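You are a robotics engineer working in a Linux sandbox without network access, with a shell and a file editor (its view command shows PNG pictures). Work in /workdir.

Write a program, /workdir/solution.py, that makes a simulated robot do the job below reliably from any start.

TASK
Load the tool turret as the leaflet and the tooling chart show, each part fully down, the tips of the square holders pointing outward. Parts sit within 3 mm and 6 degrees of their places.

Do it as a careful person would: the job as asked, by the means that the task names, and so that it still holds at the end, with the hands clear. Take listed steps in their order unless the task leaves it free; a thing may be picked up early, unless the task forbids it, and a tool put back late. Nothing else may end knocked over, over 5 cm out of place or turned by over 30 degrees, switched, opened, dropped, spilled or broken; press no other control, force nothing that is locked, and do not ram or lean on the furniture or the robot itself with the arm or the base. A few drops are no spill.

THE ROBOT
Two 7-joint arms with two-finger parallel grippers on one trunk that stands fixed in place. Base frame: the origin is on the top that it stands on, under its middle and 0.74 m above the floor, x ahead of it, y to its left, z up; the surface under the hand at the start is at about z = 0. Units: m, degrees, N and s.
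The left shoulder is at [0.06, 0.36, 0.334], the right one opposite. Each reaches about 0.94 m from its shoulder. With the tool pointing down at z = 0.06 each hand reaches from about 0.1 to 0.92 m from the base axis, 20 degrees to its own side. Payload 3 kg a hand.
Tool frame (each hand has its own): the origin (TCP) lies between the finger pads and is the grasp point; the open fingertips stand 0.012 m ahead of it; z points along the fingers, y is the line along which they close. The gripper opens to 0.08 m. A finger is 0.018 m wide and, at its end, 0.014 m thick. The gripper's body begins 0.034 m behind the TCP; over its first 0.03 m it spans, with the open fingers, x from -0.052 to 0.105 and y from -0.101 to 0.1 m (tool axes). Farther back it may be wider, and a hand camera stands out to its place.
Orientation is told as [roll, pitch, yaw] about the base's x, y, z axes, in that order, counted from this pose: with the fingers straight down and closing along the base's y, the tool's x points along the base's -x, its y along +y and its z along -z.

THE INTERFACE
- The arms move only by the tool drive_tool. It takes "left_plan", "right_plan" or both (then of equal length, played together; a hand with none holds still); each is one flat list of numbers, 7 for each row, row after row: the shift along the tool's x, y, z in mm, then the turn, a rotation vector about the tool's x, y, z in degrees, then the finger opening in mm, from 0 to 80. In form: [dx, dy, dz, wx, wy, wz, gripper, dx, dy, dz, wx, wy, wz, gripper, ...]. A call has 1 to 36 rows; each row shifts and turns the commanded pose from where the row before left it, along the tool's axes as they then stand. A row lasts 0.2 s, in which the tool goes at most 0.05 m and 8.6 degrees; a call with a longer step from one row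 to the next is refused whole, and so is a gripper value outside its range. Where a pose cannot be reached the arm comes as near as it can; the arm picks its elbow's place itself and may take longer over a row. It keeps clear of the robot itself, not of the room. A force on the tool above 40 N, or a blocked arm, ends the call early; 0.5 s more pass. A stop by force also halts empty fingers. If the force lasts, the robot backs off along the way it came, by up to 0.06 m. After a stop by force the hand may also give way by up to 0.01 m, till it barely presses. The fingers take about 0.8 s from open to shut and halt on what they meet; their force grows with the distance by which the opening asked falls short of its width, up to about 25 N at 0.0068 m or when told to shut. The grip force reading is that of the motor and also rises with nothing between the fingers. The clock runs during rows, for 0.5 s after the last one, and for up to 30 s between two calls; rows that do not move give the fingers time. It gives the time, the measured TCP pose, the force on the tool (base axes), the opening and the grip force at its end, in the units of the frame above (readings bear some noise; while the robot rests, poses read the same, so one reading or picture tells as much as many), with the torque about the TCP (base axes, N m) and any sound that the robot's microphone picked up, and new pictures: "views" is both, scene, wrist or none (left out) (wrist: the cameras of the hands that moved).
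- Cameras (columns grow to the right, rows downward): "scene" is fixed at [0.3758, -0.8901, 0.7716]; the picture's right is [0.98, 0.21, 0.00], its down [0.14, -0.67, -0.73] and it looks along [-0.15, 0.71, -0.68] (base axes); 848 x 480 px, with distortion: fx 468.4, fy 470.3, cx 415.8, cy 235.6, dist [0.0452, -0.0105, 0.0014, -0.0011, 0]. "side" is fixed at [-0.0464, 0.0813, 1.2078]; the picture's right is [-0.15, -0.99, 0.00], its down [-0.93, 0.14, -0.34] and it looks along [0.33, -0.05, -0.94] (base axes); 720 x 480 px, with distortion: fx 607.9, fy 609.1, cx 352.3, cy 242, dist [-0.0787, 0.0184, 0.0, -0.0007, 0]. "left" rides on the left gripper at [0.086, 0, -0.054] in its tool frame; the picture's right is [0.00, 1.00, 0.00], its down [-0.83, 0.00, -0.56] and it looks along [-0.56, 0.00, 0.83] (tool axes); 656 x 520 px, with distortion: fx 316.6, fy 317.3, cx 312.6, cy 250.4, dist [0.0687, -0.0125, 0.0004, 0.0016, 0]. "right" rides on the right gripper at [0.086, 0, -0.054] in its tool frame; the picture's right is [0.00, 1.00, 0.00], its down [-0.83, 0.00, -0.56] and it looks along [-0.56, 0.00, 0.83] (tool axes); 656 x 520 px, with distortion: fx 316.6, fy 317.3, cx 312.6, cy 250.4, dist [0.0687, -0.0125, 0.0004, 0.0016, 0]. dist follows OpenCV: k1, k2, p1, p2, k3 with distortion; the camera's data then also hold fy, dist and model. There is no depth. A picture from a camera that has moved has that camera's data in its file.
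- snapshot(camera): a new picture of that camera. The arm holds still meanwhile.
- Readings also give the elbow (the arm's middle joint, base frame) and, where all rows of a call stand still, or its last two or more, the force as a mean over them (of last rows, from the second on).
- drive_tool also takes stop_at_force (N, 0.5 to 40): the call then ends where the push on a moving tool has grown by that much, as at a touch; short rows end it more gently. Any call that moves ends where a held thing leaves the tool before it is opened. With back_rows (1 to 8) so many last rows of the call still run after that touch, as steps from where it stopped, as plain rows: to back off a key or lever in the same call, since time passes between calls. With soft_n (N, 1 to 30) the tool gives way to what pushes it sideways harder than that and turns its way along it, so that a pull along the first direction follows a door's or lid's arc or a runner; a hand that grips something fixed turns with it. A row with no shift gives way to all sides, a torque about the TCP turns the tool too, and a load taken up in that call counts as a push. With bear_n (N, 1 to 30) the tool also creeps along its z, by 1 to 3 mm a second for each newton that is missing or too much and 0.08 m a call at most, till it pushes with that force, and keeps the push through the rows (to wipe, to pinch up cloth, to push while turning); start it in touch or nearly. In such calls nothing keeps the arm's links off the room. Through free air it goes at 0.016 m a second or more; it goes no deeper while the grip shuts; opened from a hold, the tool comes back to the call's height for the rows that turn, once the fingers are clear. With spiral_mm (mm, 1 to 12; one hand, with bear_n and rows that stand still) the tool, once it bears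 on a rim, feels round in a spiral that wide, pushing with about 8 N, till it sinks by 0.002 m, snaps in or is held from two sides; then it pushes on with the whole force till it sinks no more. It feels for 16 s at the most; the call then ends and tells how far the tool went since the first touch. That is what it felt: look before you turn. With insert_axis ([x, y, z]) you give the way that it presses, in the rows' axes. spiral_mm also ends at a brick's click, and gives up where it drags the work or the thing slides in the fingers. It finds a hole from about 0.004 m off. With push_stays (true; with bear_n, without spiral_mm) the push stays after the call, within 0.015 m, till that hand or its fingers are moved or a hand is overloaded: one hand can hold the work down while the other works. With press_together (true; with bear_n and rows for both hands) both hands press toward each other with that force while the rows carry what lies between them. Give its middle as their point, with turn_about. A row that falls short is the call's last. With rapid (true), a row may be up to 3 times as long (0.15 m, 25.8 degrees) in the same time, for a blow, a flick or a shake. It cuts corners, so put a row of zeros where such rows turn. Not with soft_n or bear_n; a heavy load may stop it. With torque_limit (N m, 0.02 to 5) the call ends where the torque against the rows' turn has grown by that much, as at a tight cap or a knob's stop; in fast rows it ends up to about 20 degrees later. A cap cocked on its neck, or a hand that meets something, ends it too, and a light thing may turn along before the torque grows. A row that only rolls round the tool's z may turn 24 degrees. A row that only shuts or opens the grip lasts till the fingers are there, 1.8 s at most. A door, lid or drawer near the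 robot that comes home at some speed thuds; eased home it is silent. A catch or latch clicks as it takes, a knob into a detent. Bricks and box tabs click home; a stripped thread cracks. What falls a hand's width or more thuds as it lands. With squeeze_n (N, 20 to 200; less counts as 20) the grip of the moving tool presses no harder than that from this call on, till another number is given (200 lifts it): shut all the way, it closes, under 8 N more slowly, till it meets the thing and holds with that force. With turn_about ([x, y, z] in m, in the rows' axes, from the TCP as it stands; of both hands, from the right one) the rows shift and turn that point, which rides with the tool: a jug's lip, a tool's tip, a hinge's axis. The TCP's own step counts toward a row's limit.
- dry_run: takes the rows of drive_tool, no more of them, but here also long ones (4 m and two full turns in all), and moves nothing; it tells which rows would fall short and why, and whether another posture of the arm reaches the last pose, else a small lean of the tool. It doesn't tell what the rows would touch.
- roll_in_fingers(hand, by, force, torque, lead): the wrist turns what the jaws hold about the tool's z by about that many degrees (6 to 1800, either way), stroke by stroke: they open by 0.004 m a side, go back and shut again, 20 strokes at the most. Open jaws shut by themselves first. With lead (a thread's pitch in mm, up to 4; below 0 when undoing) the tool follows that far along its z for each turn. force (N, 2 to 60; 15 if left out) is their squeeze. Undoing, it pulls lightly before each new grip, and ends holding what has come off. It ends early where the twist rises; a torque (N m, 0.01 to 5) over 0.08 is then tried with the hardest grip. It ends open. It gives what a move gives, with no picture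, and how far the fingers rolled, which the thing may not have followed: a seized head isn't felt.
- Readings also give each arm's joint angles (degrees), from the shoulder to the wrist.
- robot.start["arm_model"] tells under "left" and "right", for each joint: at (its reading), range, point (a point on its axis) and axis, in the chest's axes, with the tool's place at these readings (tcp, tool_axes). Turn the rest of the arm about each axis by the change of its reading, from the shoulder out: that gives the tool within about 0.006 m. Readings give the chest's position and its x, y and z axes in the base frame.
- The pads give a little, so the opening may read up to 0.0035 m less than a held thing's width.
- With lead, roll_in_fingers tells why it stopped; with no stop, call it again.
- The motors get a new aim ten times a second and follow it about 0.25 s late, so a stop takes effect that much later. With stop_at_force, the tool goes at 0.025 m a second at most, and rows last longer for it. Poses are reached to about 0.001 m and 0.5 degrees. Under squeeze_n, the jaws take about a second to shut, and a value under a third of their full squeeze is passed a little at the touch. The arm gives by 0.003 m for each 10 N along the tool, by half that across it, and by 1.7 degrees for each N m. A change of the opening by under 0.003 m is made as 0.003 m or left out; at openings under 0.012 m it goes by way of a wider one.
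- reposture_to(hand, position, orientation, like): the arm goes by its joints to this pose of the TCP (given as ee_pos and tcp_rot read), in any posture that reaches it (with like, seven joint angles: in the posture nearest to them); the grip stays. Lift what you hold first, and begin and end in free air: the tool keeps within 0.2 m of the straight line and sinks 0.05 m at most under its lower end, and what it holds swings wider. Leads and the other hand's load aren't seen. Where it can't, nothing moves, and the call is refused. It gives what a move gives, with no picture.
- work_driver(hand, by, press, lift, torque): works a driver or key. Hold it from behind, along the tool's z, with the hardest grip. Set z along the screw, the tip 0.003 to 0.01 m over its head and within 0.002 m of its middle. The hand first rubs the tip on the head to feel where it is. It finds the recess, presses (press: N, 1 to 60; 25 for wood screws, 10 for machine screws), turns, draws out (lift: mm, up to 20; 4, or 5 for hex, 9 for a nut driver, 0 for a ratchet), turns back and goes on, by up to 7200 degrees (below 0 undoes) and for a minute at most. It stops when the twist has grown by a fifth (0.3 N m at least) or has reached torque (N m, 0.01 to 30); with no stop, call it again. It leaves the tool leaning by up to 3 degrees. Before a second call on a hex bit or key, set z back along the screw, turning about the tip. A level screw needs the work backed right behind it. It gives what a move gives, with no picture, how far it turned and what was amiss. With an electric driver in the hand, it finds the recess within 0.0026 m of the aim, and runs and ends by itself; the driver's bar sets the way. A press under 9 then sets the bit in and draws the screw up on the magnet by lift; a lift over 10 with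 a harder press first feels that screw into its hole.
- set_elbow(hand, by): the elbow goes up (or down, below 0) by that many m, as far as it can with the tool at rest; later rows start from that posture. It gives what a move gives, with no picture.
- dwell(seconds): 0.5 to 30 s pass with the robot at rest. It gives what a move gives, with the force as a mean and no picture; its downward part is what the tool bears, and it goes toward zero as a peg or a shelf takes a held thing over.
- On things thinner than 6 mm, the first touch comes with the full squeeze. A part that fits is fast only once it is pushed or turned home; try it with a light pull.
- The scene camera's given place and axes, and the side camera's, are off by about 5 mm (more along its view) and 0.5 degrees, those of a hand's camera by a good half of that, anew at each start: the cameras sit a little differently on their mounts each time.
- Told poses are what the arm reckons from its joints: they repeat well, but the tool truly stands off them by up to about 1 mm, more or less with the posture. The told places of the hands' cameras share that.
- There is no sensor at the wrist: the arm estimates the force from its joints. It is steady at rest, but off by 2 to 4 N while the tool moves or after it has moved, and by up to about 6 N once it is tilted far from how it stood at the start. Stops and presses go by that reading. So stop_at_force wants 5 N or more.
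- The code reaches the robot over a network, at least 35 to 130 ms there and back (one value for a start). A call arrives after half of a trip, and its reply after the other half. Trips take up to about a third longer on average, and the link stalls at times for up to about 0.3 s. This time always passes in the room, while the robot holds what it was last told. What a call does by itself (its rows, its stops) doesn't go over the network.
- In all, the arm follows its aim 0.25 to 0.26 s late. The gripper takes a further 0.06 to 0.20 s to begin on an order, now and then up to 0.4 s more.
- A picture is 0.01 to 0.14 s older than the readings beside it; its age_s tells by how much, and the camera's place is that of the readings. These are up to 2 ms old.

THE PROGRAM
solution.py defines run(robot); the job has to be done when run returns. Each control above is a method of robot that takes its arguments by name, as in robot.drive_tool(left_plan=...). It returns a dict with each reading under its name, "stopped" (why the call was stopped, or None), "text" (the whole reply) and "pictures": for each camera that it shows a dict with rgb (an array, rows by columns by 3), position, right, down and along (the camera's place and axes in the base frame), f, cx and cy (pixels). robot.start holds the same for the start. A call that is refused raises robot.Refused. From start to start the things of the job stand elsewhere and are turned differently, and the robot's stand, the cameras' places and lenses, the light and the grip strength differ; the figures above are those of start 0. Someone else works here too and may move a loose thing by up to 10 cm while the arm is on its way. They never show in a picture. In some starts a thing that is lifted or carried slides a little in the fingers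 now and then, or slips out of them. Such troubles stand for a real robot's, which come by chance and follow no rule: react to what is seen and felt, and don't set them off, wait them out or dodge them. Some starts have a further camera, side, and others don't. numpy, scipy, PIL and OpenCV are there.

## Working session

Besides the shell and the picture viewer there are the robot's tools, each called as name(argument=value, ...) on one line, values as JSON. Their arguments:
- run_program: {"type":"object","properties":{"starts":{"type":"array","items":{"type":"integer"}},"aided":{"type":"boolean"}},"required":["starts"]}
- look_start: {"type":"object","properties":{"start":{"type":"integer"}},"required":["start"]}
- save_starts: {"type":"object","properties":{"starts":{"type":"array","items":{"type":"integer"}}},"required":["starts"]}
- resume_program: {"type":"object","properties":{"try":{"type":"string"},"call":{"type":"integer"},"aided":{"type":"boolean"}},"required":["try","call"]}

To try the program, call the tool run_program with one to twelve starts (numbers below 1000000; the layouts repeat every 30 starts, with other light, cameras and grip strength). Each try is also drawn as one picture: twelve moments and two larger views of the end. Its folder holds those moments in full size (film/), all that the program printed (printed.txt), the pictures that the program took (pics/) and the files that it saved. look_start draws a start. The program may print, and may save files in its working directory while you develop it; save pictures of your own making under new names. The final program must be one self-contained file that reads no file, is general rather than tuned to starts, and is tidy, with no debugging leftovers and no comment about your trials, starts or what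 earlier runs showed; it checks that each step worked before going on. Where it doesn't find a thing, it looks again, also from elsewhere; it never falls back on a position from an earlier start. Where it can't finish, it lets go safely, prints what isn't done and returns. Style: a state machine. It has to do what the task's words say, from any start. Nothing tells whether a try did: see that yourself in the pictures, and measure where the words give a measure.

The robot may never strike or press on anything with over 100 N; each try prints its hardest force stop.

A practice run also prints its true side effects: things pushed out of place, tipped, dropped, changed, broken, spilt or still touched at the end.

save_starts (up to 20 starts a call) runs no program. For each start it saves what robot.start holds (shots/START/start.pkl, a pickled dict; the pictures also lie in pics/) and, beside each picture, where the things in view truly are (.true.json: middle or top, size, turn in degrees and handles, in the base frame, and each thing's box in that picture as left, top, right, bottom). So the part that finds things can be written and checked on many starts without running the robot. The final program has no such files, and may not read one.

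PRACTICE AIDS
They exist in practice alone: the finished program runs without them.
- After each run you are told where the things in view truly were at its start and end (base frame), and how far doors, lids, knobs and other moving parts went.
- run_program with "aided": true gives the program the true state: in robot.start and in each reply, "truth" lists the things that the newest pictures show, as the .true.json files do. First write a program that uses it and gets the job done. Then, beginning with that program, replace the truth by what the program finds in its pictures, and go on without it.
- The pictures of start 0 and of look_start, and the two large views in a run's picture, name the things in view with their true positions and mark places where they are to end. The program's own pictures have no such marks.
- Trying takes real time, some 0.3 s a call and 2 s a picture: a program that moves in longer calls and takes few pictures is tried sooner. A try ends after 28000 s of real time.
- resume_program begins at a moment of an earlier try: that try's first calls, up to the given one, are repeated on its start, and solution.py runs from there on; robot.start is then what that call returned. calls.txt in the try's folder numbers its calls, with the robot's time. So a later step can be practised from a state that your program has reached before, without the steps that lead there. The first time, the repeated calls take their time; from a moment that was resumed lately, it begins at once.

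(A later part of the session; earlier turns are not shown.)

```bash
cd /workdir; cat src/p4_vision.py
```

```text
# ------------------------------------------------------------------------------------ vision

# Ranges of lightness, warmth and greenness: logarithms, against a grey as light as the bench.
COLOURS = {"any": ((-9, 9), (-9, 9), (-9, 9)),
           "bench": ((-1.3, 0.6), (-0.52, -0.21), (-0.1, 0.1)),
           "black": ((-9, -0.25), (-0.21, 0.35), (-0.15, 0.15)),
           "dark": ((-9, -1.0), (-0.36, 0.35), (-0.2, 0.2)),
           "navy": ((-9, -0.8), (-0.56, -0.2), (-0.15, 0.15)),
           "sheen": ((-1.2, 0.05), (-0.15, 0.1), (-0.08, 0.06)),
           "grey": ((-0.6, 0.6), (-0.21, 0.06), (-0.08, 0.06)),
           "metal": ((-1.3, 2), (-0.21, 0.11), (-0.08, 0.06)),
           "steel": ((-0.8, 2), (-0.27, 0.14), (-0.08, 0.06)),
           "cream": ((-0.9, 1.1), (0.12, 0.36), (0.02, 0.13)),
           "paper": ((0.15, 1.2), (0.0, 0.15), (-0.04, 0.04)),
           "red": ((-9, 2), (0.35, 9), (-9, -0.18)),
           "gold": ((-1.7, 2), (0.42, 9), (0.04, 9)),
           "brown": ((-9, 0.0), (0.08, 9), (-0.05, 9)),
           "blue": ((-2, 2), (-9, -0.62), (-0.15, 0.25))}
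SHADES = np.array([(1 / 3, 1 / 3, 1 / 3), (1, 0, -1), (-0.5, 1, -0.5)], np.float32)
BENCH_TINT = np.exp([-0.178, 0, 0.178])

# The ways in which a pose may change, as shifts and turns of a telling size.
ON_THE_LEVEL = np.diag([1, 1, 0, 0, 0, 20.0])[[0, 1, 5]]
ANY_WAY = np.diag([1, 1, 1, 30, 30, 30.0])


@functools.cache
def flag(colours):
    """The bits that stand for the colours named."""
    return np.uint16(sum(1 << list(COLOURS).index(name) for name in colours.split()))


def moved(pose, pivot, six):
    """The pose after a turn about its point `pivot` and a shift, both along the base's axes."""
    change = twist(six)
    place = (pose[..., :3, :3] @ pivot + pose[..., :3, 3])
    return frame(place) @ change @ frame(-place) @ pose


def paint(solids, cameras, rays):
    """Depth and colour flag of the nearest solid along the rays of the cameras."""
    depth, flags = np.float32(np.inf), np.uint16(0)
    for solid in solids:
        entry = solid.entry(cameras, rays)
        depth, flags = np.minimum(depth, entry), np.where(entry < depth, flag(solid.colour), flags)
    return depth, flags


class View:
    """An undistorted picture of a hand camera, without what the arms hide of things as far off as `reach`."""

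    def __init__(self, arm, other, picture, reach):
        self.arm, self.tool = arm, arm.pose
        axes = np.column_stack([picture[key] for key in ("right", "down", "along")])
        self.told = frame(picture["position"], Rotation.from_matrix(axes).as_matrix())
        self.focal = np.array([picture["f"], picture.get("fy", picture["f"])])
        self.centre = np.array([picture["cx"], picture["cy"]])
        lens = np.vstack([np.c_[np.diag(self.focal), self.centre], Z])
        rgb = np.asarray(picture["rgb"], np.uint8)
        self.size = np.array(rgb.shape[1::-1])
        source = cv2.initUndistortRectifyMap(lens, np.array(picture.get("dist", [0] * 5), float), None, lens,
                                             rgb.shape[1::-1], cv2.CV_32FC2)[0]
        self.rgb = cv2.remap(rgb, source, None, cv2.INTER_CUBIC)
        hidden = ((source < 2) | (source > self.size - 3)).any(2).astype(np.uint8)
        hidden[[0, -1]] = hidden[:, [0, -1]] = 1
        self.fingers = Kind("fingers", fingers(arm.opening))
        for solid in self.fingers.solids * (not arm.load) + [box(-0.024, 0.024, -0.1, 0.1, -0.036, -0.0345)]:
            corners = cv2.convexHull(self.project(apply(arm.pose, solid.vertices)).astype(np.int32))
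            cv2.fillConvexPoly(hidden, corners, 1)
        balls = np.vstack([arm.balls(arm.joints)[:21], other.balls(other.joints)])
        for ball, radius in zip(balls, np.r_[BALL_RADII[:21], BALL_RADII]):
            rim = ball + radius * SPHERE
            if 0.03 < self.depth(rim).min() < reach:
                cv2.fillConvexPoly(hidden, cv2.convexHull(self.project(rim).astype(np.int32)), 1)
        self.open = cv2.dilate(hidden, np.ones((7, 7))) == 0
        self.flags = self.shades = None

    @property
    def pose(self):
        return self.told @ self.arm.mount

    def develop(self):
        """Sorts the pixels into colours, by the camera's white balance."""
        image = cv2.GaussianBlur(self.rgb.astype(np.float32), (0, 0), 0.7) / self.arm.white.astype(np.float32)
        shades = np.log(cv2.GaussianBlur(image, (0, 0), 0.7) + 0.04) @ SHADES.T
        self.flags = np.zeros(self.open.shape, np.uint16)
        for name, ranges in COLOURS.items():
            low, high = np.array(ranges, float).T
            self.flags[self.open & (cv2.inRange(shades, low, high) > 0)] |= flag(name)
        self.shades = image @ (SHADES.T * np.float32([1, 1.5, 1.5]))

    def depth(self, points):
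        return (points - self.pose[:3, 3]) @ self.pose[:3, 2]

    def project(self, points):
        pose = self.pose
        local = (points - pose[:3, 3]) @ pose[:3, :3]
        return local[..., :2] / np.maximum(local[..., 2:], 0.005) * self.focal + self.centre

    def rays(self, pixels):
        return np.vstack([((pixels - self.centre) / self.focal).T, np.ones(len(pixels))]).astype(np.float32)

    def flags_at(self, pixels):
        """Colour flags; 0 where the picture shows nothing."""
        u, v = np.moveaxis(np.clip(pixels + 0.5, 0, self.size - 1).astype(int), -1, 0)
        return self.flags[v, u]

    def across(self, things, pixels):
        """The things that may show at these pixels, each with the camera's pose in its frame."""
        for thing in things + [Thing(self.fingers, self.tool)]:
            corners = apply(thing.pose, thing.kind.vertices)
            depths, outline = self.depth(corners), self.project(corners)
            if depths.max() > 0 and (depths.min() < 0.01 or ((outline.max(0) > pixels.min(0) - 5)
                                                             & (outline.min(0) < pixels.max(0) + 5)).all()):
                yield thing, inverse(thing.pose) @ self.pose

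    def expect(self, things, pixels):
        """Depth and colour flag that the things would give at these pixels."""
        rays = self.rays(pixels)
        depth, flags = np.full(len(pixels), np.inf), np.full(len(pixels), flag("any"))
        for thing, camera in self.across(things, pixels):
            entry, colour = paint(thing.kind.solids + thing.kind.faces, camera, rays)
            colour = flag("any") if thing.kind in BOARDS else colour
            depth, flags = np.minimum(depth, entry), np.where(entry < depth, colour, flags)
        return depth, flags

    def shows(self, thing, things):
        """Whether a good share of the thing is seen, from near enough and steeply enough to place it."""
        sight = self.pose[:3, 3] - thing.middle
        if sight @ sight > 0.65 * sight[2]:
            return False
        corners = thing.kind.vertices
        points = apply(thing.pose, corners[corners[:, 2] > 0.4 * thing.kind.length])
        pixels, depths = self.project(points), self.depth(points)
        hiding = self.expect([other for other in things if other is not thing], pixels)[0]
        return ((self.flags_at(pixels) > 0) & (depths > 0.03) & (hiding > depths - 0.003)).mean() > 0.4

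    def roughness(self, rod, low, high, things):
        """How far the rod's shading between two heights departs from a plain one's; nan where it is hidden."""
        x, y, _ = apply(inverse(rod.pose), self.pose[None, :3, 3])[0]
        across, heights = np.mgrid[-0.7:0.7:9j, low:high:16j].reshape(2, -1)
        points = apply(rod.pose, turn(2, across + np.arctan2(y, x))[:, :, 0] * rod.kind.shank.radius + heights[:, None] * Z)
        pixels = self.project(points)
        seen = (self.flags_at(pixels) > 0) & (self.expect(things, pixels)[0] > self.depth(points) - 0.002)
        if seen.mean() < 0.9:
            return np.nan
        light = np.log(ndimage.map_coordinates(self.shades[..., 0], pixels[seen].T[::-1], order=1) + 0.05)
        plain = np.c_[across ** 0, across, across ** 2, heights, heights * across][seen]
        return abs(light - plain @ np.linalg.lstsq(plain, light, rcond=None)[0]).mean()

    def outline(self, thing, things):
        """Points (in the thing's frame) on its visible edges, their normals in the picture, their colours."""
        found = []
        for solid in thing.kind.solids + thing.kind.faces:
            corners = apply(thing.pose, solid.vertices)
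            if self.depth(corners).min() < 0.02:
                continue
            pixels = self.project(corners)
            loop = cv2.convexHull(pixels.astype(np.float32), returnPoints=False)[:, 0]
            loop = np.r_[loop, loop[0]]
            sides = np.diff(pixels[loop], axis=0)
            run = np.r_[0, np.cumsum(norm(sides))]
            at = np.arange(1.0, run[-1], max(3, run[-1] / 90))
            side = sides[np.searchsorted(run, at) - 1]
            found.append(np.column_stack([*(np.interp(at, run, values) for values in solid.vertices[loop].T),
                                          side[:, ::-1] * (1, -1) / norm(side)[:, None], at * 0 + flag(solid.colour)]))
        found = np.vstack(found + [np.zeros((0, 6))])
        found = found[self.flags_at(self.project(apply(thing.pose, found[:, :3]))) > 0]
        if len(found):
            points = apply(thing.pose, found[:, :3])
            pixels, limit = self.project(points), self.depth(points) - 0.001
            visible = np.ones(len(found), bool)
            for other, camera in self.across([thing] + [other for other in things if other is not thing], pixels):
                for solid in other.kind.solids:
                    visible &= solid.entry(camera, self.rays(pixels), -0.0005 if other is thing else 0.0005) > limit
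            found = found[visible]
        return found[:, :3], found[:, 3:5], found[:, 5].astype(np.uint16)


class Edges:
    """The edges that a view shows near the outline of a thing."""

    def __init__(self, view, thing, things, reach):
        self.view = view
        self.points, self.normals, colours = view.outline(thing, things)
        reach = max(2.0, reach * view.focal[0] / max(view.depth(thing.middle), 0.05))
        offsets = np.arange(-int(2 * reach) - 3, int(2 * reach) + 4) / 2
        pixels = view.project(apply(thing.pose, self.points))
        lines = pixels[:, None] + offsets[:, None] * self.normals[:, None]
        along = (self.normals[:, ::-1] * (1, -1))[:, None]
        shades = sum(ndimage.map_coordinates(view.shades, np.broadcast_arrays(
            *np.moveaxis(lines + k * along, -1, 0)[::-1, ..., None], np.arange(3)), order=1, mode="nearest")
            for k in (-1, 0, 1)) / 3
        slopes = norm(shades[:, 2:] - shades[:, :-2])
        before, slope, after = slopes[:, :-2], slopes[:, 1:-1], slopes[:, 2:]
        inside, outside = (view.flags_at(lines[:, 2:-2] + k * self.normals[:, None]) for k in (-2, 2))
        strength = slope / (shades[:, 2:-2, 0] + 0.15)
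        likeness = ((slope >= before) & (slope > after) & (inside > 0) & (outside > 0) & (strength > 0.035)
                    ) * np.where(inside & colours[:, None], 1, 0.3)
        merit = likeness * np.where(outside & colours[:, None], 0.5, 1) * np.sqrt(strength) * np.exp(-(offsets[2:-2] / reach) ** 2)
        best = np.arange(len(pixels)), merit.argmax(1)
        peak = (after - before)[best] / np.maximum(2 * (2 * slope - before - after)[best], 1e-6)
        self.found = pixels + (offsets[2:-2][best[1]] + np.clip(peak, -0.5, 0.5) / 2)[:, None] * self.normals
        self.weights = (merit[best] > 0) * np.minimum(strength[best] / 0.12, 1)
        self.likeness, self.slack = likeness[best], reach / 4

    def errors(self, pose):
        """How many pixels the edges lie outside the outline of the thing at that pose."""
        return ((self.found - self.view.project(apply(pose, self.points))) * self.normals).sum(1)

    def met(self, pose):
        """How well, from 0 to 1, each point of that outline lies on an edge."""
        return self.weights * self.likeness * np.exp(-(self.errors(pose) / self.slack) ** 2 / 8)


def adjust(edges, poses, count):
    """Parameters, of about unit size, for which poses(parameters) make the outlines meet the edges."""
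    def errors(parameters):
        return np.concatenate([edge.errors(pose) for edge, pose in zip(edges, poses(parameters))])
    weights = np.concatenate([edge.weights for edge in edges])
    slack = np.concatenate([edge.weights * 0 + edge.slack for edge in edges])
    parameters = np.zeros(count)
    start = errors(parameters)
    slopes = np.column_stack([errors(step) - start for step in np.eye(count) * 0.01]) / 0.01
    for _ in range(8):
        weighted = slopes.T * weights / (1 + ((start + slopes @ parameters) / slack) ** 2)
        parameters = -np.linalg.solve(weighted @ slopes + 2 * np.eye(count), weighted @ start)
    return parameters


def fit(thing, views, things, ways, reach=0.004):
    """Moves the thing in the given ways onto its edges; tells what share of its outline is on one."""
    for reach in np.geomspace(reach, 0.001, 4 + int(reach / 0.008))[:-1].tolist() + [0.001] * 2:
        edges = [Edges(view, thing, things, reach) for view in views]
        def posed(parameters):
            return moved(thing.pose, thing.kind.middle, 0.004 * parameters @ ways)
        thing.pose = posed(adjust(edges, lambda parameters: itertools.repeat(posed(parameters)), len(ways)))
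    met = np.concatenate([edge.met(thing.pose) for edge in edges])
    return met.sum() / (len(met) + 5)


class Patch:
    """The colours that a view shows around a place, and how far known things account for them."""

    def __init__(self, view, place, radius, grain, things):
        rim = np.clip(view.project(place + 1.1 * radius * SPHERE), 0, view.size)
        stride = grain * view.focal[0] / view.depth(place)
        pixels = np.stack(np.meshgrid(*map(np.arange, rim.min(0), rim.max(0), (stride, stride))), -1).reshape(-1, 2)
        rays, local = view.rays(pixels).T, apply(inverse(view.pose), place[None])
        pixels = pixels[(norm(np.cross(rays, local)) < radius * norm(rays)) & (view.flags_at(pixels) > 0)]
        self.camera, self.rays, self.flags = view.pose, view.rays(pixels), view.flags_at(pixels)
        self.depth, expected = view.expect(things, pixels) if len(pixels) else (np.zeros(0), self.flags)
        shadow = (expected == flag("bench")) & (self.flags & flag("navy") > 0)
        self.explained = np.float32((self.flags & expected > 0) * np.select([expected == flag("any"), shadow], [0.7, 0.5], 1))

    def tally(self, solids, poses):
        """For each pose: how many samples it covers, matches in colour, and takes from known things."""
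        depth, flags = paint(solids, inverse(poses) @ self.camera, self.rays)
        covered = depth < self.depth
        return np.array([covered.sum(-1), (covered & (flags & self.flags > 0)).sum(-1),
                         covered @ self.explained])


class Evidence:
    """Weighs poses of things near a place against the nearest views that show it."""

    def __init__(self, views, place, radius, grain, things, count):
        around = place + min(radius / 2, 0.15) * SPHERE
        shown = {view: (view.flags_at(view.project(around)) > 0).mean() for view in views if view.depth(place) > 0.04}
        self.views = sorted((view for view in shown if shown[view] > 0.3),
                            key=lambda view: norm(view.pose[:3, 3] - place) / shown[view])[:count]
        self.patches = [Patch(view, place, radius, grain, things) for view in self.views]
        self.grain = grain

    def weigh(self, solids, poses):
        """The area that poses would newly explain, the share of it in their own area, and their colour match."""
        covered, matched, taken = sum((patch.tally(solids, poses) for patch in self.patches), np.zeros((3, len(poses))))
        return ((matched - taken - 0.15 * (covered - matched)) * self.grain ** 2,
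                (matched - taken) / (covered + 8), matched / (covered + 8))

    def climb(self, kind, poses, ways, step, chance):
        """The best pose that random steps of dwindling length lead to from the given ones."""
        for keep in (6, 4, 3, 2, 2, 2, 1, 1, 1, 1):
            changes = chance.normal(0, step, (len(poses), 8 + 16 // len(poses), len(ways))) @ ways
            changes[:, 0] = 0
            tries = moved(poses[:, None], kind.key.middle, changes)
            gains = self.weigh(kind.solids + kind.faces[:2] * (kind in PARTS), tries.reshape(-1, 4, 4))[0].reshape(len(poses), -1)
            poses = tries[np.arange(len(poses)), gains.argmax(1)][np.argsort(-gains.max(1))[:keep]]
            step *= 0.76
        return poses[0]
```

```bash
cd /workdir; cat src/p5_scene.py
```

```text
# --------------------------------------------------------------------- what is on the bench

CELL = 0.005
GROUND = np.moveaxis(np.mgrid[-0.15:0.9:CELL, -1.0:1.0:CELL], 0, -1)


class Verdict(namedtuple("Verdict", "gain support match edges")):
    """The area that a thing newly explains; the shares of its area that it does, and that have its colours;
    and the share of its outline that lies on edges."""

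    @property
    def certain(self):
        return self.match > 0.7 and self.edges > 0.5

    @property
    def distinct(self):
        return self.match > 0.5 and self.edges > 0.42

    @property
    def convincing(self):
        return self.support > 0.25 and self.match > 0.6 and self.edges > 0.28

    @property
    def plausible(self):
        return self.match > 0.25 and self.edges > 0.26


def share_out(finds, wanted):
    """The things that suit the wanted kinds best, one of each find: {kind: (worth, thing)}."""
    worths = np.reshape([[find.get(kind, [0])[0] for kind in wanted] for find in finds], (len(finds), len(wanted)))
    return [finds[row][wanted[column]][1] for row, column in zip(*linear_sum_assignment(worths, maximize=True))
            if worths[row, column] > 0]


class Scene:
    """The things that are known, and the search for them in the views."""

    def __init__(self, arms):
        self.arms = arms
        self.things = [Thing(MAST)] + [Thing(FOOT, frame(arm.shoulder * (1, 1, 0))) for arm in arms]
        self.bench = None
        self.hints = []                                   # parts that may be there, each after its worth
        self.in_vain = []                                 # places where the hand went for a part and did not get it
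        self.chance = np.random.default_rng(0)

    def all(self, *kinds):
        return [thing for thing in self.things if thing.kind in kinds]

    def without(self, *things):
        return [thing for thing in self.things if thing not in things]

    def scenery(self, *ignored):
        return self.without(*ignored) + ([self.bench] if self.bench else [])

    def missing(self):
        return PARTS + FURNITURE - Counter(thing.kind for thing in self.things)

    def balance(self, views):
        """Takes each camera's white balance from the commonest colour on the bench before the robot."""
        places = at_height(np.mgrid[0.05:0.55:0.01, -0.45:0.45:0.01].reshape(2, -1).T, 0)
        for arm in self.arms:
            samples = []
            for view in (view for view in views if view.arm is arm):
                u, v = np.clip(view.project(places), 0, view.size - 1).astype(int).T
                samples.append(cv2.blur(view.rgb, (5, 5))[v, u][view.open[v, u]])
            samples = np.vstack(samples) + 1.0
            warmth = np.log(samples[:, 0] / samples[:, 2])
            counts, bounds = np.histogram(warmth, 100)
            commonest = bounds[ndimage.gaussian_filter1d(counts * 1.0, 1).argmax():][:2].mean()
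            arm.white = np.median(samples[abs(warmth - commonest) < 0.07], 0) / BENCH_TINT
        for view in views:
            view.develop()

    def votes(self, views, colour, heights, blur):
        """For cells at these heights: how much of what is seen there has the colour, with no known cause."""
        seen, agreed = np.zeros((2, len(heights), GROUND.size // 2), np.float32)
        for view in views:
            coarse = np.moveaxis(np.mgrid[0:view.size[0] + 4:4, 0:view.size[1] + 4:4], 0, -1)
            depth, expected = (values.reshape(coarse.shape[:2]) for values in view.expect(self.scenery(), coarse.reshape(-1, 2)))
            for layer, height in enumerate(heights):
                places = at_height(GROUND.reshape(-1, 2), height)
                pixels = view.project(places)
                shown = np.flatnonzero(view.flags_at(pixels))
                flags, cells = view.flags_at(pixels[shown]), tuple((pixels[shown] / 4 + 0.5).astype(int).T)
                clear = depth[cells] > view.depth(places[shown])
                news = (flags & expected[cells] == 0) | (self.bench is None)
                seen[layer, shown] += clear & (news | (expected[cells] != flag("any")))
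                agreed[layer, shown] += clear & news & (flags & flag(colour) > 0)
        seen, agreed = ndimage.gaussian_filter(np.reshape([seen, agreed], (2, -1, *GROUND.shape[:2])), blur / CELL, axes=(2, 3))
        return agreed / (seen + 0.5)

    def find_bench(self, views):
        top = ndimage.binary_opening(self.votes(views, "bench", [0], CELL)[0] > 0.35, iterations=4)
        labels = ndimage.label(top)[0]
        if not labels.any():
            raise Trouble("the bench is not to be seen")
        (x0, y0), (x1, y1) = np.percentile(GROUND[labels == np.bincount(labels[top]).argmax()], (0, 100), 0)
        self.bench = Thing(Kind("bench", [box(x0 + 0.015, x1 - 0.015, y0 + 0.015, y1 - 0.015, -0.001, 0, "bench")]))
        self.things.append(Thing(Kind("back wall", [box(x1, x1 + 0.1, y0, y1, 0, 0.9)])))

    def level(self, place):
        """The height of the bench, or of the turret or stand on it, under the place."""
        above = frame((*place[:2], 0.2), DOWN)
        return max([0] + [0.2 - float(paint(thing.kind.solids, inverse(thing.pose) @ above, np.float32(Z[:, None]))[0][0])
                          for thing in self.all(TURRET, HOLDER_STAND, TOOL_STAND)])

    def socketed(self, pose):
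        """Whether a part at that pose has its foot down in the turret, a stand or a part on them."""
        return pose[2, 2] > 0.99 and self.level(pose[:3, 3]) > 0

    def leads(self, kind, views):
        """The likeliest places for the key solid of a thing of that kind."""
        heights = [0.012, 0.028, 0.044, 0.06, 0.078] if kind in PARTS else [min(kind.length, DECK) - 0.002]
        blur = np.clip(kind.key.radius * 0.4, CELL * 0.6, 0.035)
        votes = self.votes(views, kind.key.colour.split()[0], heights, blur) * (self.bench.kind.key.sideways(GROUND) < 0)
        best = votes.max(0)
        peaks = (best == ndimage.maximum_filter(best, int(3 * blur / CELL) + 3)) & (best > 0.18)
        places = np.c_[GROUND[peaks], np.array(heights)[votes.argmax(0)[peaks]]]
        return places[np.argsort(-best[peaks])[:12]]

    def evidence(self, kind, views, place, spread, ignored=(), fineness=1):
        grain = np.sqrt(kind.size * min(kind.key.radius, kind.size)) / 9 / fineness
        return Evidence(views, place, kind.size + spread, grain, self.scenery(*ignored), 5 if kind.size < 0.045 else 8)

    def match(self, thing, views):
        """The share of the thing's area in the views that has its colours; 1 if none shows it."""
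        evidence = self.evidence(thing.kind, views, thing.middle, 0.003, [thing])
        return evidence.weigh(thing.kind.solids, thing.pose[None])[2][0] if evidence.views else 1

    def guesses(self, kind, views, place):
        """Things of that kind near the place, one for each way to rest that the colours speak for."""
        spread = max(0.012, kind.size * 0.4)
        evidence = self.evidence(kind, views, place, spread + norm(kind.key.middle - kind.middle))
        level = self.level(place) if kind in PARTS else 0
        poses = []
        for axes in kind.rests:
            upright = abs(axes[2, 2]) > 0.99
            yaws = np.arange(1 if upright and kind.symmetric else 12) * np.pi / 6
            if kind in BOARDS:
                yaws = np.linspace(-0.5, 0.5, 12)
            ways = ON_THE_LEVEL * (1, 1, 1, 1, 1, 0.035 / kind.size)
            poses.append(evidence.climb(kind, kind.resting(place[:2], turn(2, yaws) @ axes, level),
                                        ways[:2] if len(yaws) == 1 else ways, spread / 1.5, self.chance))
        gains, supports, _ = evidence.weigh(kind.solids, np.array(poses))
        things = [Thing(kind, pose) for pose, gain, support in zip(poses, gains, supports)
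                  if gain > 0.5 * gains.max() and support > 0.2]
        for thing in things:
            if thing.axis[2] > 0.99:
                self.choose_spin(thing, views, {TURRET: 8, SQUARE: 4}.get(kind, 1))
        return things

    def choose_spin(self, thing, views, count):
        """Picks the best of so many turns of the thing about its own axis."""
        if count > 1:
            poses = thing.pose @ spun(np.arange(count) * 2 * np.pi / count)
            evidence = self.evidence(thing.kind, views, thing.middle, 0.02, [thing], 3)
            thing.pose = poses[evidence.weigh(thing.kind.solids + thing.kind.faces, poses)[0].argmax()]

    def find_tip(self, holder, views):
        """Turns a square holder by quarters if its tip plainly points another way; tells whether it did."""
        others = self.without(holder) + [Thing(BLOCK, holder.pose)]
        poses = holder.pose @ spun(np.arange(4) * np.pi / 2)
        scores = [sum((Edges(view, Thing(TIP, pose), others, 0.0015).met(pose) - 0.3).sum() for view in views) for pose in poses]
        best = np.argmax(np.add(scores, (5, 0, 0, 0)))
        holder.pose = poses[best]
        return best > 0

    def find_flutes(self, tool, views):
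        """Turns a drill or reamer end for end if its flutes plainly show at the foot; tells whether it did."""
        others, top = self.without(tool), tool.kind.length
        inverted = np.nansum([view.roughness(tool, 0.004, 0.03, others) - view.roughness(tool, top - 0.03, top - 0.004, others)
                              for view in views]) > 0.04
        if inverted:
            tool.pose = tool.pose @ tool.kind.end_for_end
        return inverted

    def judge(self, thing, views, ways=ON_THE_LEVEL):
        """Fits the thing to its edges in the views, and tells how well they bear it out."""
        views = self.evidence(thing.kind, views, thing.middle, 0.01, [thing]).views
        if not views:
            return Verdict(0, 0, 0, 0)
        edges = fit(thing, views, self.things, ways, 0.04 if thing.kind in BOARDS else 0.003 + 0.05 * thing.kind.size)
        orient = {SQUARE: self.find_tip, DRILL: self.find_flutes, REAMER: self.find_flutes}.get(thing.kind)
        if orient and edges > 0.22 and orient(thing, views):
            edges = fit(thing, views, self.things, ways, 0.002)
        evidence = self.evidence(thing.kind, views, thing.middle, 0.003, [thing], 1.5)
        return Verdict(*np.ravel(evidence.weigh(thing.kind.solids + thing.kind.faces, thing.pose[None])), edges)

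    def overlaps(self, thing):
        core = apply(thing.pose, thing.kind.key.middle[None])
        points = apply(thing.pose, thing.kind.surface) if thing.kind in PARTS else core
        return any(other.distance(core)[0] < 0 or (other.distance(points) < -0.004).mean() > 0.15
                   for other in self.without(thing))

    def search_furniture(self, views):
        for kinds in ([TURRET], BOARDS, [HOLDER_STAND], [TOOL_STAND]):
            self.search_at_rest(kinds, views)

    def search_parts(self, views, lenient=False):
        self.search_sockets(views, [DRILL, BORING_BAR, REAMER], TOOL_STAND)
        for kinds in ([ROUND, SQUARE], [STOP], [STOPPER], [SLEEVE], [DRILL], [BORING_BAR, REAMER]):
            holders = [] if {ROUND, STOPPER} & {*kinds} else [ROUND, SLEEVE]
            self.search_sockets(views, kinds, TURRET, HOLDER_STAND, TOOL_STAND, *holders)
            self.search_at_rest(kinds, views, lenient)

    def believes(self, thing, verdict, views, lenient):
        """Whether a find is taken as real. A part has to be plainly shown, unless it was looked for just there."""
        if not verdict.convincing or self.overlaps(thing):
            return False
        failures = sum(norm(thing.middle - place) < 0.01 for place in self.in_vain)
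        return thing.kind in FURNITURE or (any(view.shows(thing, self.things) for view in views)
                                           and (failures < 3 if lenient else verdict.distinct and not failures))

    def best_hint(self, visited):
        """The likeliest place of a missing part, away from the places visited; or None."""
        hints = [(worth, thing.middle) for worth, thing in self.hints if self.missing()[thing.kind]
                 and all(norm(thing.middle - place) > 0.06 for place in visited) and not self.overlaps(thing)]
        return max(hints, key=lambda hint: hint[0], default=(0, None))[1]

    def search_at_rest(self, kinds, views, lenient=False):
        """Follows the leads for missing things that look alike, and shares them out among the kinds."""
        wanted = [kind for kind in kinds for _ in range(self.missing()[kind])]
        kinds, known, finds = list(dict.fromkeys(wanted)), list(self.things), []
        for place in itertools.chain(*(self.leads(kind, views) for kind in kinds)):
            if len(finds) > len(wanted) + 1 or min(thing.distance(place[None])[0] for thing in self.things) < 0.003:
                continue
            near = self.evidence(kinds[0], views, place, 0.02).views
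            find = {}
            for thing in itertools.chain(*(self.guesses(kind, near, place) for kind in kinds)):
                verdict = self.judge(thing, near)
                trace("lead", thing, verdict)
                worth = verdict.gain * verdict.edges ** 2 * (1.1 if thing.axis[2] > 0.99 else 1)
                if worth > 0 and self.bench.kind.key.sideways(thing.middle) < 0:
                    self.hints.append((verdict.support * verdict.edges ** 2, thing))
                if worth > find.get(thing.kind, [0])[0] and self.believes(thing, verdict, near, lenient):
                    find[thing.kind] = worth, thing
            if find:
                finds.append(find)
                self.things.append(max(find.values(), key=lambda option: option[0])[1])
        self.things[:] = known
        for thing in share_out(finds, wanted):
            self.things.append(thing)
            self.settle(thing, views)

    def settle(self, thing, views):
        """Fits a thing at rest to its edges; a part is let lean, rise or sink where that fits clearly better."""
        level, rest = self.judge(thing, views), Thing(thing.kind, thing.pose)
        evidence = self.evidence(thing.kind, views, thing.middle, 0.006, [thing], 1.5)
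        if thing.kind not in PARTS or len(evidence.views) < 2:
            return level
        thing.pose = evidence.climb(thing.kind, rest.pose[None], ANY_WAY * (1, 1, 1, 2, 2, 1), 0.002, self.chance)
        leaning = self.judge(thing, views, ANY_WAY)
        trace("settle", thing, level, leaning)
        change = max(angle_between(thing.axis, rest.axis) / rad(5), abs(thing.middle - rest.middle)[2] / 0.003)
        if change > 1 and leaning.edges > level.edges + 0.04 and apply(thing.pose, thing.kind.vertices)[:, 2].min() > -0.004:
            return leaning
        thing.pose = rest.pose
        return level

    def reconsider(self, part, verdict, views):
        """Lets a part that is borne out only poorly rest in another way at its place, if that fits clearly better."""
        self.things.remove(part)
        best, place = verdict.edges + 0.12, apply(part.pose, part.kind.key.middle[None])[0]
        for guess in [Thing(part.kind, part.pose)] + self.guesses(part.kind, views, place):
            other = self.settle(guess, views)
            trace("reconsider", guess, other, verdict)
            if other.edges > best and other.match > verdict.match - 0.05 and not sits(guess, part.pose):
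                part.pose, best = guess.pose, other.edges
        self.things.append(part)

    def is_free(self, host, socket):
        mouth = apply(host.pose, np.array([(socket.x, socket.y, socket.top - 0.003)]))
        return all(thing.distance(mouth)[0] > 0 for thing in self.without(host))

    def carries(self, host):
        """Whether a part sits in one of the host's sockets."""
        return not all(self.is_free(host, socket) for socket in host.kind.sockets)

    def free_seats(self, kind, *hosts):
        """The poses of a part of that kind in the free sockets of things of the hosts' kinds."""
        return [host.seat(socket, kind) for host in self.all(*hosts) if host.kind in FURNITURE or self.socketed(host.pose)
                for socket in host.kind.sockets if fits(kind, socket) and self.is_free(host, socket)]

    def search_sockets(self, views, kinds, *hosts):
        """Looks for missing parts of these kinds in the sockets of the hosts."""
        wanted = [kind for kind in kinds for _ in range(self.missing()[kind])]
        finds = defaultdict(dict)
        for kind in dict.fromkeys(wanted):
            for seat in self.free_seats(kind, *hosts):
                thing = Thing(kind, seat)
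                if self.match(thing, views) < 0.45:
                    continue
                self.choose_spin(thing, views, 1 if kind.symmetric else 24)
                verdict = self.judge(thing, views, 0.3 * ON_THE_LEVEL)
                trace("socket", thing, verdict)
                if verdict.convincing or verdict.distinct:
                    thing.pose = frame(seat[:3, 3], thing.pose[:3, :3])
                    finds[tuple(seat[:2, 3].round(2))][kind] = verdict.match * verdict.edges, thing
        self.things += share_out(list(finds.values()), wanted)

    def calibrate(self, views):
        """Finds how each hand camera sits on its mount, from what the views show of turret and stands."""
        marks = self.all(TURRET, HOLDER_STAND, TOOL_STAND)
        scale = np.r_[[0.004] * 3, [0.008] * 3]
        for reach in (0.006, 0.005, 0.003, 0.002, 0.001):
            pairs = [(view, thing) for view in views for thing in marks
                     if view.depth(thing.middle) > 0.05 and view.flags_at(view.project(thing.middle))]
            edges = [Edges(view, thing, self.things, reach) for view, thing in pairs]
            mounts = [arm.mount for arm in self.arms]

            def posed(parameters):
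                for arm, mount, change in zip(self.arms, mounts, parameters[:12].reshape(2, 6)):
                    arm.mount = mount @ twist(change * scale)
                return {thing: moved(thing.pose, thing.kind.middle, 0.004 * change @ ON_THE_LEVEL)
                        for thing, change in zip(marks, parameters[12:].reshape(-1, 3))}

            def poses(parameters):
                new = posed(parameters)
                return [new[thing] for _, thing in pairs]

            for thing, pose in posed(adjust(edges, poses, 12 + 3 * len(marks))).items():
                thing.pose = pose

    def prop_boards(self, views):
        for board in self.all(*BOARDS):
            self.judge(board, views)
            self.things.append(Thing(prop(board.kind), board.pose))

    def placed(self):
        """The parts that sit in their places, by job."""
        placed = {}
        for turret, job in itertools.product(self.all(TURRET), JOBS):
            seat = loaded(turret, placed)[job].pose
            placed.update((job, part) for part in self.all(job[0]) if sits(part, seat))
        return placed

    def confirm(self, thing, views):
        """The verdict on the thing if it is still there, else None; corrects its pose, or only its spin if it is seated."""
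        before, middle, seated = thing.pose, thing.middle, thing in self.placed().values()
        verdict = self.judge(thing, views)
        trace("confirm", thing, verdict, before)
        sights = middle - np.array([view.pose[:3, 3] for view in views])
        aside = (norm(np.cross(sights, thing.middle - middle)) / norm(sights)).max()
        there = verdict.plausible and not (seated and aside > 0.0035)
        if seated or not there:
            thing.pose = before @ spun(there * rotvec((inverse(before) @ thing.pose)[:3, :3])[2])
        return verdict if there else None

    def gone(self, view):
        """The loose things that are plainly not where the view should show them."""
        return [thing for thing in self.all(*PARTS, HOLDER_STAND, TOOL_STAND)
                if view.depth(thing.middle) < 0.35 and view.shows(thing, self.things)
                and self.match(thing, [view]) < 0.3 and not self.confirm(thing, [view])]

    def review(self, views, lenient=False):
        """Forgets the loose things that the views show to be gone, and searches for all that is missing."""
        for kind in [*PARTS][::-1] + [HOLDER_STAND, TOOL_STAND]:
            for thing in self.all(kind):
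                showing = [view for view in views if view.shows(thing, self.things)]
                if showing and not self.carries(thing):
                    before, verdict = thing.pose, self.confirm(thing, showing)
                    if not verdict:
                        self.things.remove(thing)
                    elif len(showing) == 1:
                        thing.pose = before
                    elif kind in PARTS and not verdict.certain:
                        self.reconsider(thing, verdict, showing)
        self.search_furniture(views)
        self.search_parts(views, lenient)

    def upside_down(self, thing, view):
        """Whether the thing is a stopper whose flange lies toward the end that was taken for its foot."""
        if thing.kind is not STOPPER:
            return False
        pin, flange = Thing(PIN, thing.pose), Thing(FLANGE, thing.pose)
        ways = ANY_WAY[:3] if abs(thing.axis[2]) > 0.99 else ANY_WAY
        for reach in (0.002, 0.0015, 0.001, 0.0007, 0.0007):
            def poses(parameters):
                changes = 0.004 * parameters[1:] @ ways
                return (moved(pin.pose, PIN.middle, changes),
                        moved(flange.pose, PIN.middle, changes) @ frame(0.004 * parameters[0] * Z))
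            edges = [Edges(view, piece, self.without(thing) + [pin, flange], reach) for piece in (pin, flange)]
            pin.pose, flange.pose = poses(adjust(edges, poses, len(ways) + 1))
        offset = (inverse(pin.pose) @ flange.pose)[2, 3]
        trace("flange", thing, offset)
        return -0.0015 < offset < -0.0002

    def register(self, view, load):
        """Corrects the place of a view by the turret in it; tells by how much its told place was off."""
        turret = self.all(TURRET)[0]
        seen = Thing(TURRET, turret.pose)
        edges = fit(seen, [view], self.without(turret) + [load], ANY_WAY[:3], 0.003)
        error = seen.middle - turret.middle
        trace("register", error, edges)
        if edges < 0.2 or norm(error) > 0.004:
            return np.zeros(3)
        view.told, view.tool = shifted(view.told, -error), shifted(view.tool, -error)
        return error

    def measure(self, load, view):
        """Finds how the load lies in the fingers, between which it can slide and swing; tells how surely."""
        kind, (x, y, z) = load.kind, view.tool[:3, :3].T
        held, pads = Thing(kind, view.tool @ load.pose), view.tool @ frame(PAD * Z)
        upward = np.cross(y, held.middle - view.pose[:3, 3])
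        verdict = self.judge(held, [view], np.array([np.r_[y, 0 * y], np.r_[upward / norm(upward), 0 * y]]))
        trace("measure", held, verdict, view.tool @ load.pose)
        if verdict.edges < 0.6:
            ways = np.array([np.r_[x, 0 * x], np.r_[z, 0 * z], np.r_[0 * y, 30 * y]])
            evidence = self.evidence(kind, [view], held.middle, kind.size)
            swings = pads @ frame(axes=turn(1, rad(np.arange(-100, 101, 10)))) @ inverse(pads) @ held.pose
            poses = np.array([evidence.climb(kind, starts, 0.5 * ways, 0.008, self.chance) for starts in np.split(swings, 7)])
            gains = evidence.weigh(kind.solids, poses)[0]
            best, match = verdict.edges * (1 + 0.6 * verdict.edges), verdict.match - 0.05
            for swung in (Thing(kind, pose) for pose in poses[gains > 0.75 * gains.max()]):
                other = self.judge(swung, [view], ways)
                trace("swung", swung, other)
                merit = other.edges - 15 * max(swung.distance(pads[None, :3, 3])[0] - 0.004, 0)
                if merit > best and other.match > match:
                    held, verdict, best = swung, other, merit
            trace("measure", held, verdict, view.tool @ load.pose)
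        if verdict.plausible:
            load.pose = inverse(view.tool) @ held.pose
        return verdict
```

```bash
cd /workdir; cat src/p8_looking.py src/p9_machine.py
```

```text
# ----------------------------------------------------------------------------------- looking

# The survey's camera places (x, y toward the arm's own side, z), with yaw and dip in degrees.
SURVEY = np.array([(0.2, -0.03, 0.42, -20, 80), (0.22, 0.2, 0.42, -40, 88), (0.33, 0.08, 0.46, 0, 90),
                   (0.44, 0.15, 0.5, 90, 88), (0.44, 0.58, 0.5, 90, 88), (0.34, 0.4, 0.46, 0, 90),
                   (0.18, 0.6, 0.44, 35, 88), (0.3, 0.72, 0.44, 0, 88)])
UNSEEN = Thing(Kind("all that may stand on the bench",
                    [box(0.17, 0.8, -1, 1, 0, 0.27), box(-0.1, 0.2, -1, 1, 0, 0.13), box(0.76, 0.9, -1, 1, 0, 0.9)]))


class Eyes:
    """Takes the hand cameras to where they see what is asked."""

    def __init__(self, planner):
        self.planner, self.rig, self.scene = planner, planner.rig, planner.scene

    def snap(self, arm, reach=np.inf):
        view = View(arm, self.rig.other(arm), self.rig.robot.snapshot(camera=arm.name)["pictures"][arm.name], reach)
        if arm.white is not None:
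            view.develop()
        trace("snap", view, self.scene, reach)
        return view

    def tour(self, arm, shots):
        """A view for each shot that the arm can get to; a shot is a list of tool poses, the best first."""
        self.rig.park(self.rig.other(arm))
        views = []
        for tools in shots:
            stance = self.planner.viewpoint(arm, tools)
            with contextlib.suppress(NoWay):
                if stance:
                    self.rig.travel(arm, stance.hover)
                    views.append(self.snap(arm))
        return views

    def everywhere(self, scatter=0.0):
        """Views of the whole bench, from the survey's places or scattered about them."""
        views = []
        for arm in self.rig.arms:
            places = SURVEY + scatter * self.scene.chance.normal(0, (0.05, 0.05, 0.03, 30, 8), SURVEY.shape)
            views += self.tour(arm, [looking(np.array([x, y * arm.side, z]), 0, rad(yaw * arm.side), rad(dip))
                                     for x, y, z, yaw, dip in places])
        return views

    def around(self, place, distance, arm=None):
        """Views of a place from three sides, by the given arm or the nearer one."""
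        arm = arm or min(self.rig.arms, key=lambda arm: norm(arm.shoulder - place))
        heading = np.arctan2(*(place - arm.shoulder)[1::-1]) + self.scene.chance.normal(0, 0.15)
        return self.tour(arm, [[looking(place, distance * far, heading + rad(side + swing), rad(dip))
                                for far in (1, 1.3) for dip in (58, 72) for swing in (0, 20, -20)]
                               for side in (-80, 0, 80)])


# ------------------------------------------------------------------------- the state machine

State = enum.Enum("State", "SURVEY CHOOSE APPROACH NUDGE GRIP LIFT CARRY ALIGN LOWER RELEASE "
                           "RECOVER REVIEW INSPECT LET_GO DONE")
IN_HAND, BELOW = 0.13, 0.22                               # how far a part is from the camera
MOST_TROUBLES, MOST_CARRIES, MOST_SEARCHES, MOST_ATTEMPTS = 30, 45, 3, 4


class Loader:
    """Each state is the method of that name; it checks its own result and returns the next state."""

    def __init__(self, robot):
        self.rig = Rig(robot)
        self.scene = self.rig.scene
        self.planner = Planner(self.rig)
        self.eyes = Eyes(self.planner)
        self.arm = self.rig.arms[0]
        self.plan = None                                  # the carry in hand
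        self.target = None                                # the tool pose that the hand is making for
        self.doubt = None                                 # the place to look at after a trouble
        self.doubted = []                                 # places where a thing was missed, and looked for since
        self.troubles = self.carries = self.searches = self.attempts = 0
        self.inspected = False

    def run(self):
        state = State.SURVEY
        while state is not State.DONE:
            try:
                trace("state", state.name)
                state = getattr(self, state.name.lower())()
            except (Trouble, self.rig.robot.Refused, ValueError, LookupError, cv2.error) as trouble:
                print(f"{state.name.lower()}: {trouble}")
                trace("trouble", type(trouble).__name__, str(trouble), __import__("traceback").format_exc())
                self.troubles += 1
                if state in (State.GRIP, State.NUDGE):
                    self.planner.failed.append(self.target)
                state = (State.DONE if state is State.LET_GO else
                         State.RECOVER if self.troubles < MOST_TROUBLES else State.LET_GO)
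        placed = self.scene.placed()
        undone = [f"{kind.name} in station {station}" for kind, station in JOBS if (kind, station) not in placed]
        print("Not done: " + ", ".join(undone) if undone else "The turret is loaded.")

    def survey(self):
        """Finds all things, and how the cameras sit on the hands."""
        self.scene.things[:] = self.scene.all(MAST, FOOT) + [UNSEEN]
        for arm in self.rig.arms:
            self.rig.rise(arm, 0.34 - arm.pose[2, 3])
        views = self.eyes.everywhere(scatter=min(self.troubles, 1))
        self.scene.things.remove(UNSEEN)
        self.scene.balance(views)
        self.scene.find_bench(views)
        self.scene.search_furniture(views)
        if any(self.scene.missing()[kind] for kind in (TURRET, *BOARDS)):
            self.scene.bench = None
            raise Trouble("the turret or a board is not to be seen")
        self.scene.calibrate(views)
        self.scene.prop_boards(views)
        self.scene.search_parts(views)
        hub = self.scene.all(TURRET)[0].middle
        for arm in self.rig.arms[::-1]:
            views += self.eyes.around(hub, 0.22, arm)
        self.scene.calibrate(views)
        for part in self.scene.all(*PARTS):
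            self.scene.confirm(part, views)
        self.doubt = hub
        return State.REVIEW if self.scene.missing() else State.CHOOSE

    def choose(self):
        """Plans the next carry for the first step of the leaflet that is not done."""
        placed = self.scene.placed()
        steps = [[job for job in step if job not in placed] for step in STEPS]
        if not any(steps):
            return State.LET_GO if self.inspected else State.INSPECT
        self.plan = self.planner.next_carry(next(filter(None, steps)), placed)
        trace("plan", self.plan)
        if self.plan and self.carries < MOST_CARRIES:
            self.arm, self.inspected = self.plan.arm, False
            return State.APPROACH
        self.searches += 1
        self.doubt = None
        for arm in self.rig.arms:
            arm.barred.clear()
        return State.REVIEW if self.searches <= MOST_SEARCHES and not self.plan else State.LET_GO

    def sight(self, view):
        """Checks the part before the hand and its neighbours; tells by how far the aim had to change."""
        part, before = self.plan.part, self.plan.part.pose
        missed = [part] if view.shows(part, self.scene.things) and not self.scene.confirm(part, [view]) else []
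        for thing in missed + self.scene.gone(view):
            if all(norm(thing.middle - place) > 0.006 for place in self.doubted):
                self.doubted.append(thing.middle)
                self.doubt = thing.middle
                raise Trouble(f"a {thing.kind.name} is not where it was")
        aim, self.target = self.target, part.pose @ inverse(before) @ self.target
        return norm(self.target[:3, 3] - aim[:3, 3]) + 0.01 * norm(rotvec(self.target[:3, :3] @ aim[:3, :3].T))

    def approach(self):
        """Brings the open hand over the part, and looks whether it is still there."""
        arm, part = self.arm, self.plan.part
        self.target, self.doubt = self.plan.pick.tool, part.middle
        self.rig.park(self.rig.other(arm))
        width = self.plan.width
        self.rig.set_fingers(arm, opening_for(self.target, width, self.scene.without(part)) if width else 2 * PLAY)
        try:
            self.rig.travel(arm, self.plan.pick.hover)
        except NoWay:
            return State.CHOOSE
        self.carries += 1
        if self.sight(self.eyes.snap(arm, BELOW)) > 0.004:
            return State.CHOOSE
        return State.GRIP if width else State.NUDGE

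    def nudge(self):
        """Comes down behind a part that is hemmed in and pushes it gently toward the open; then seeks it anew."""
        arm, part, push = self.arm, self.plan.part, self.plan.goal
        self.scene.in_vain.append(part.middle)
        self.rig.glide(arm, shifted(self.target, RISE * Z))
        self.rig.glide(arm, self.target, 0.005, force=7)
        self.rig.feel(arm, shifted(self.target, push), 0.004, 7)
        self.scene.things.remove(part)
        self.doubt = part.middle + (arm.pose - self.target)[:3, 3]
        self.rig.rise(arm, RISE)
        return State.REVIEW

    def grip(self):
        """Comes down round the part, shuts the fingers and checks their opening."""
        arm, part = self.arm, self.plan.part
        self.rig.glide(arm, shifted(self.target, RISE * Z))
        self.rig.glide(arm, self.target, 0.005, force=7)
        view = self.eyes.snap(arm, IN_HAND)
        correction = self.sight(view)
        inverted = self.scene.upside_down(part, view)
        if inverted:
            part.pose = part.pose @ STOPPER.end_for_end
        if inverted or correction > 0.012:
            self.rig.rise(arm, RISE)
            return State.CHOOSE
        if correction > 0.001:
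            self.rig.glide(arm, self.target, 0.003, force=7)
        opening = arm.asked
        self.rig.set_fingers(arm, 0)
        trace("grip", part, self.plan.width, arm.opening)
        self.scene.things.remove(part)
        if not -0.0035 < arm.opening - self.plan.width < 0.002:
            self.rig.set_fingers(arm, opening)
            self.scene.in_vain.append(part.middle)
            raise Trouble(f"the fingers did not close on the {part.kind.name}")
        arm.load, self.attempts = Thing(part.kind, inverse(self.target) @ part.pose), 0
        return State.LIFT

    def measure(self, view):
        """Sees how the load lies in the fingers. One that has swung and is hard to make out has to be taken anew."""
        load = self.arm.load
        axis = load.axis
        if self.scene.measure(load, view).edges < 0.6 and angle_between(load.axis, axis) > rad(15):
            self.attempts = max(self.attempts, MOST_ATTEMPTS)

    def lift(self):
        """Lifts the part clear and looks how it lies in the fingers."""
        arm, part = self.arm, self.plan.part
        self.rig.rise(arm, RISE)
        self.check_hold()
        view = self.eyes.snap(arm, IN_HAND)
        self.measure(view)
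        if self.scene.upside_down(Thing(part.kind, view.tool @ arm.load.pose), view):
            part.pose, arm.load.pose = part.pose @ STOPPER.end_for_end, arm.load.pose @ STOPPER.end_for_end
        return State.CARRY

    def carry(self):
        """Takes the load over its goal; failing that, or after mishaps, over a place where it can be set aside."""
        arm, plan = self.arm, self.plan
        self.attempts += 1
        ways = ways_to_let_go(plan.part.kind) + [DOWN @ arm.load.pose[:3, :3]]
        for goal in itertools.chain([plan.goal], self.planner.rests(plan.part, ways), [plan.part.pose]):
            if self.attempts > MOST_ATTEMPTS and self.scene.socketed(np.reshape(goal, (-1, 4, 4))[0]):
                continue
            for _ in range(3):
                stance = self.planner.set_down(arm, goal)
                if not stance:
                    break
                with contextlib.suppress(NoWay):
                    self.rig.travel(arm, stance.hover)
                    self.plan = plan._replace(goal=stance.tool @ arm.load.pose, job=plan.job if goal is plan.goal else None)
                    return State.ALIGN
        raise Trouble(f"there is no place for the {plan.part.kind.name}")

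    def aim(self):
        """Sees where the load is in the fingers and where its seat is; tells whether the stance still suits."""
        arm, goal = self.arm, self.plan.goal
        self.check_hold()
        before, view = goal @ inverse(arm.load.pose), self.eyes.snap(arm, IN_HAND)
        error = np.zeros(3)
        if self.plan.job:
            error = self.scene.register(view, Thing(arm.load.kind, view.tool @ arm.load.pose))
        self.measure(view)
        self.target = shifted(goal @ inverse(arm.load.pose), error)
        return norm(apply(self.target, BODY_POINTS) - apply(before, BODY_POINTS)).max() < 0.008

    def align(self):
        """Brings the load in line with its goal, and down to just above a socket."""
        arm = self.arm
        if not self.aim() and self.attempts < 2 * MOST_ATTEMPTS:
            return State.CARRY
        self.rig.glide(arm, shifted(self.target, RISE * Z))
        if self.scene.socketed(self.plan.goal):
            heights = np.arange(0, RISE, 0.002)
            gaps = clearance(self.scene.things, apply(shifted(self.plan.goal, heights[:, None] * Z), arm.load.kind.shank.vertices))
            near = heights[min(np.argmax(gaps > 0.008) or len(heights), len(heights) - 1)]
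            self.rig.glide(arm, shifted(self.target, near * Z), 0.005, force=8)
            if not self.aim() and self.attempts < 2 * MOST_ATTEMPTS:
                self.rig.rise(arm, RISE - near)
                return State.CARRY
            self.rig.glide(arm, shifted(self.target, near * Z), 0.003)
        return State.LOWER

    def lower(self):
        """Sets the load down till it bears; at a socket, feels for the hole if it stops on the rim."""
        arm = self.arm
        if self.press() > 0.003 and self.scene.socketed(self.plan.goal):
            down = (-arm.pose[2, :3]).tolist()
            self.rig.command("drive_tool", **{f"{arm.name}_plan": [0.0] * 14}, bear_n=8, spiral_mm=4, insert_axis=down)
            if (short := self.press()) > 0.003:
                raise Trouble(f"the {arm.load.kind.name} stops {short * 1000:.0f} mm short")
        return State.RELEASE

    def press(self):
        """Goes straight down until the load bears; tells how far it is from being fully down."""
        arm = self.arm
        depth = arm.pose[2, 3] - self.target[2, 3] + (0.012 if self.attempts > MOST_ATTEMPTS else 0.002)
        self.check_hold()
        self.rig.feel(arm, shifted(arm.pose, -depth * Z), 0.0025, 10 if self.plan.job else 7)
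        trace("lower", None, arm.pose[2, 3] - self.target[2, 3], arm.force)
        self.check_hold()
        return arm.pose[2, 3] - self.target[2, 3]

    def release(self):
        """Lets go, rises, and looks whether the part stays as it was set."""
        arm, part = self.arm, self.plan.part
        self.rig.set_fingers(arm, opening_for(arm.pose, round(arm.opening, 3), self.scene.things))
        arm.load, part.pose = None, self.plan.goal
        self.doubt = part.middle
        self.scene.things.append(part)
        self.planner.shifts[part] += not self.plan.job
        self.rig.rise(arm, RISE)
        view = self.eyes.snap(arm, BELOW)
        if self.plan.job:
            self.scene.register(view, part)
            self.searches = 0
        verdict = view.shows(part, self.scene.things) and self.scene.confirm(part, [view])
        return State.CHOOSE if verdict and verdict.edges > (0.4 if self.plan.job else 0.5) else State.REVIEW

    def holds(self):
        return self.arm.load is not None and self.arm.opening > 0.008

    def check_hold(self):
        if not self.holds():
            raise Trouble(f"the {self.arm.load.kind.name} slipped out")

    def recover(self):
        """Gets the hand clear after a trouble; a part that is still held is carried on."""
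        arm = self.arm
        if self.scene.bench is None:
            return State.SURVEY
        if self.holds():
            self.rig.rise(arm, 0.14 - (arm.pose @ arm.load.pose)[2, 3])
            self.attempts += 1
            self.measure(self.eyes.snap(arm, IN_HAND))
            return State.CARRY
        if arm.load:
            arm.load, self.doubt = None, arm.pose[:3, 3] * (1, 1, 0)
        self.rig.rise(arm, 0.22 - arm.pose[2, 3])
        return State.REVIEW

    def review(self):
        """Looks again where there is doubt; for what stays missing, over the whole bench and at the likeliest places."""
        views, visited = [], []
        self.scene.hints.clear()
        if self.doubt is not None:
            views = self.eyes.around(self.doubt, 0.28)
            self.scene.review(views)
        if self.scene.missing() or not views:
            self.scene.review(views + self.eyes.everywhere(scatter=1))
        while len(visited) < 3 and (place := self.scene.best_hint(visited)) is not None:
            visited.append(place)
            self.scene.review(self.eyes.around(place, 0.24), lenient=True)
        trace("review", self.scene)
        return State.CHOOSE

    def inspect(self):
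        """Looks at the loaded turret from all sides."""
        hub = self.scene.all(TURRET)[0].middle + 0.05 * Z
        self.scene.review([view for arm in self.rig.arms for view in self.eyes.around(hub, 0.28, arm)])
        self.inspected = True
        return State.CHOOSE

    def let_go(self):
        """Sets down what is still held, and takes both hands away."""
        arm = self.arm
        if self.holds():
            self.rig.feel(arm, shifted(arm.pose, -arm.pose[2, 3] * Z), 0.005, 7)
            self.rig.set_fingers(arm, arm.opening + 2 * PLAY)
        arm.load = None
        for arm in (arm, self.rig.other(arm)):
            self.rig.rise(arm, 0.22 - arm.pose[2, 3])
            with contextlib.suppress(NoWay):
                self.rig.park(arm)
        return State.DONE


def run(robot):
    Loader(robot).run()
```

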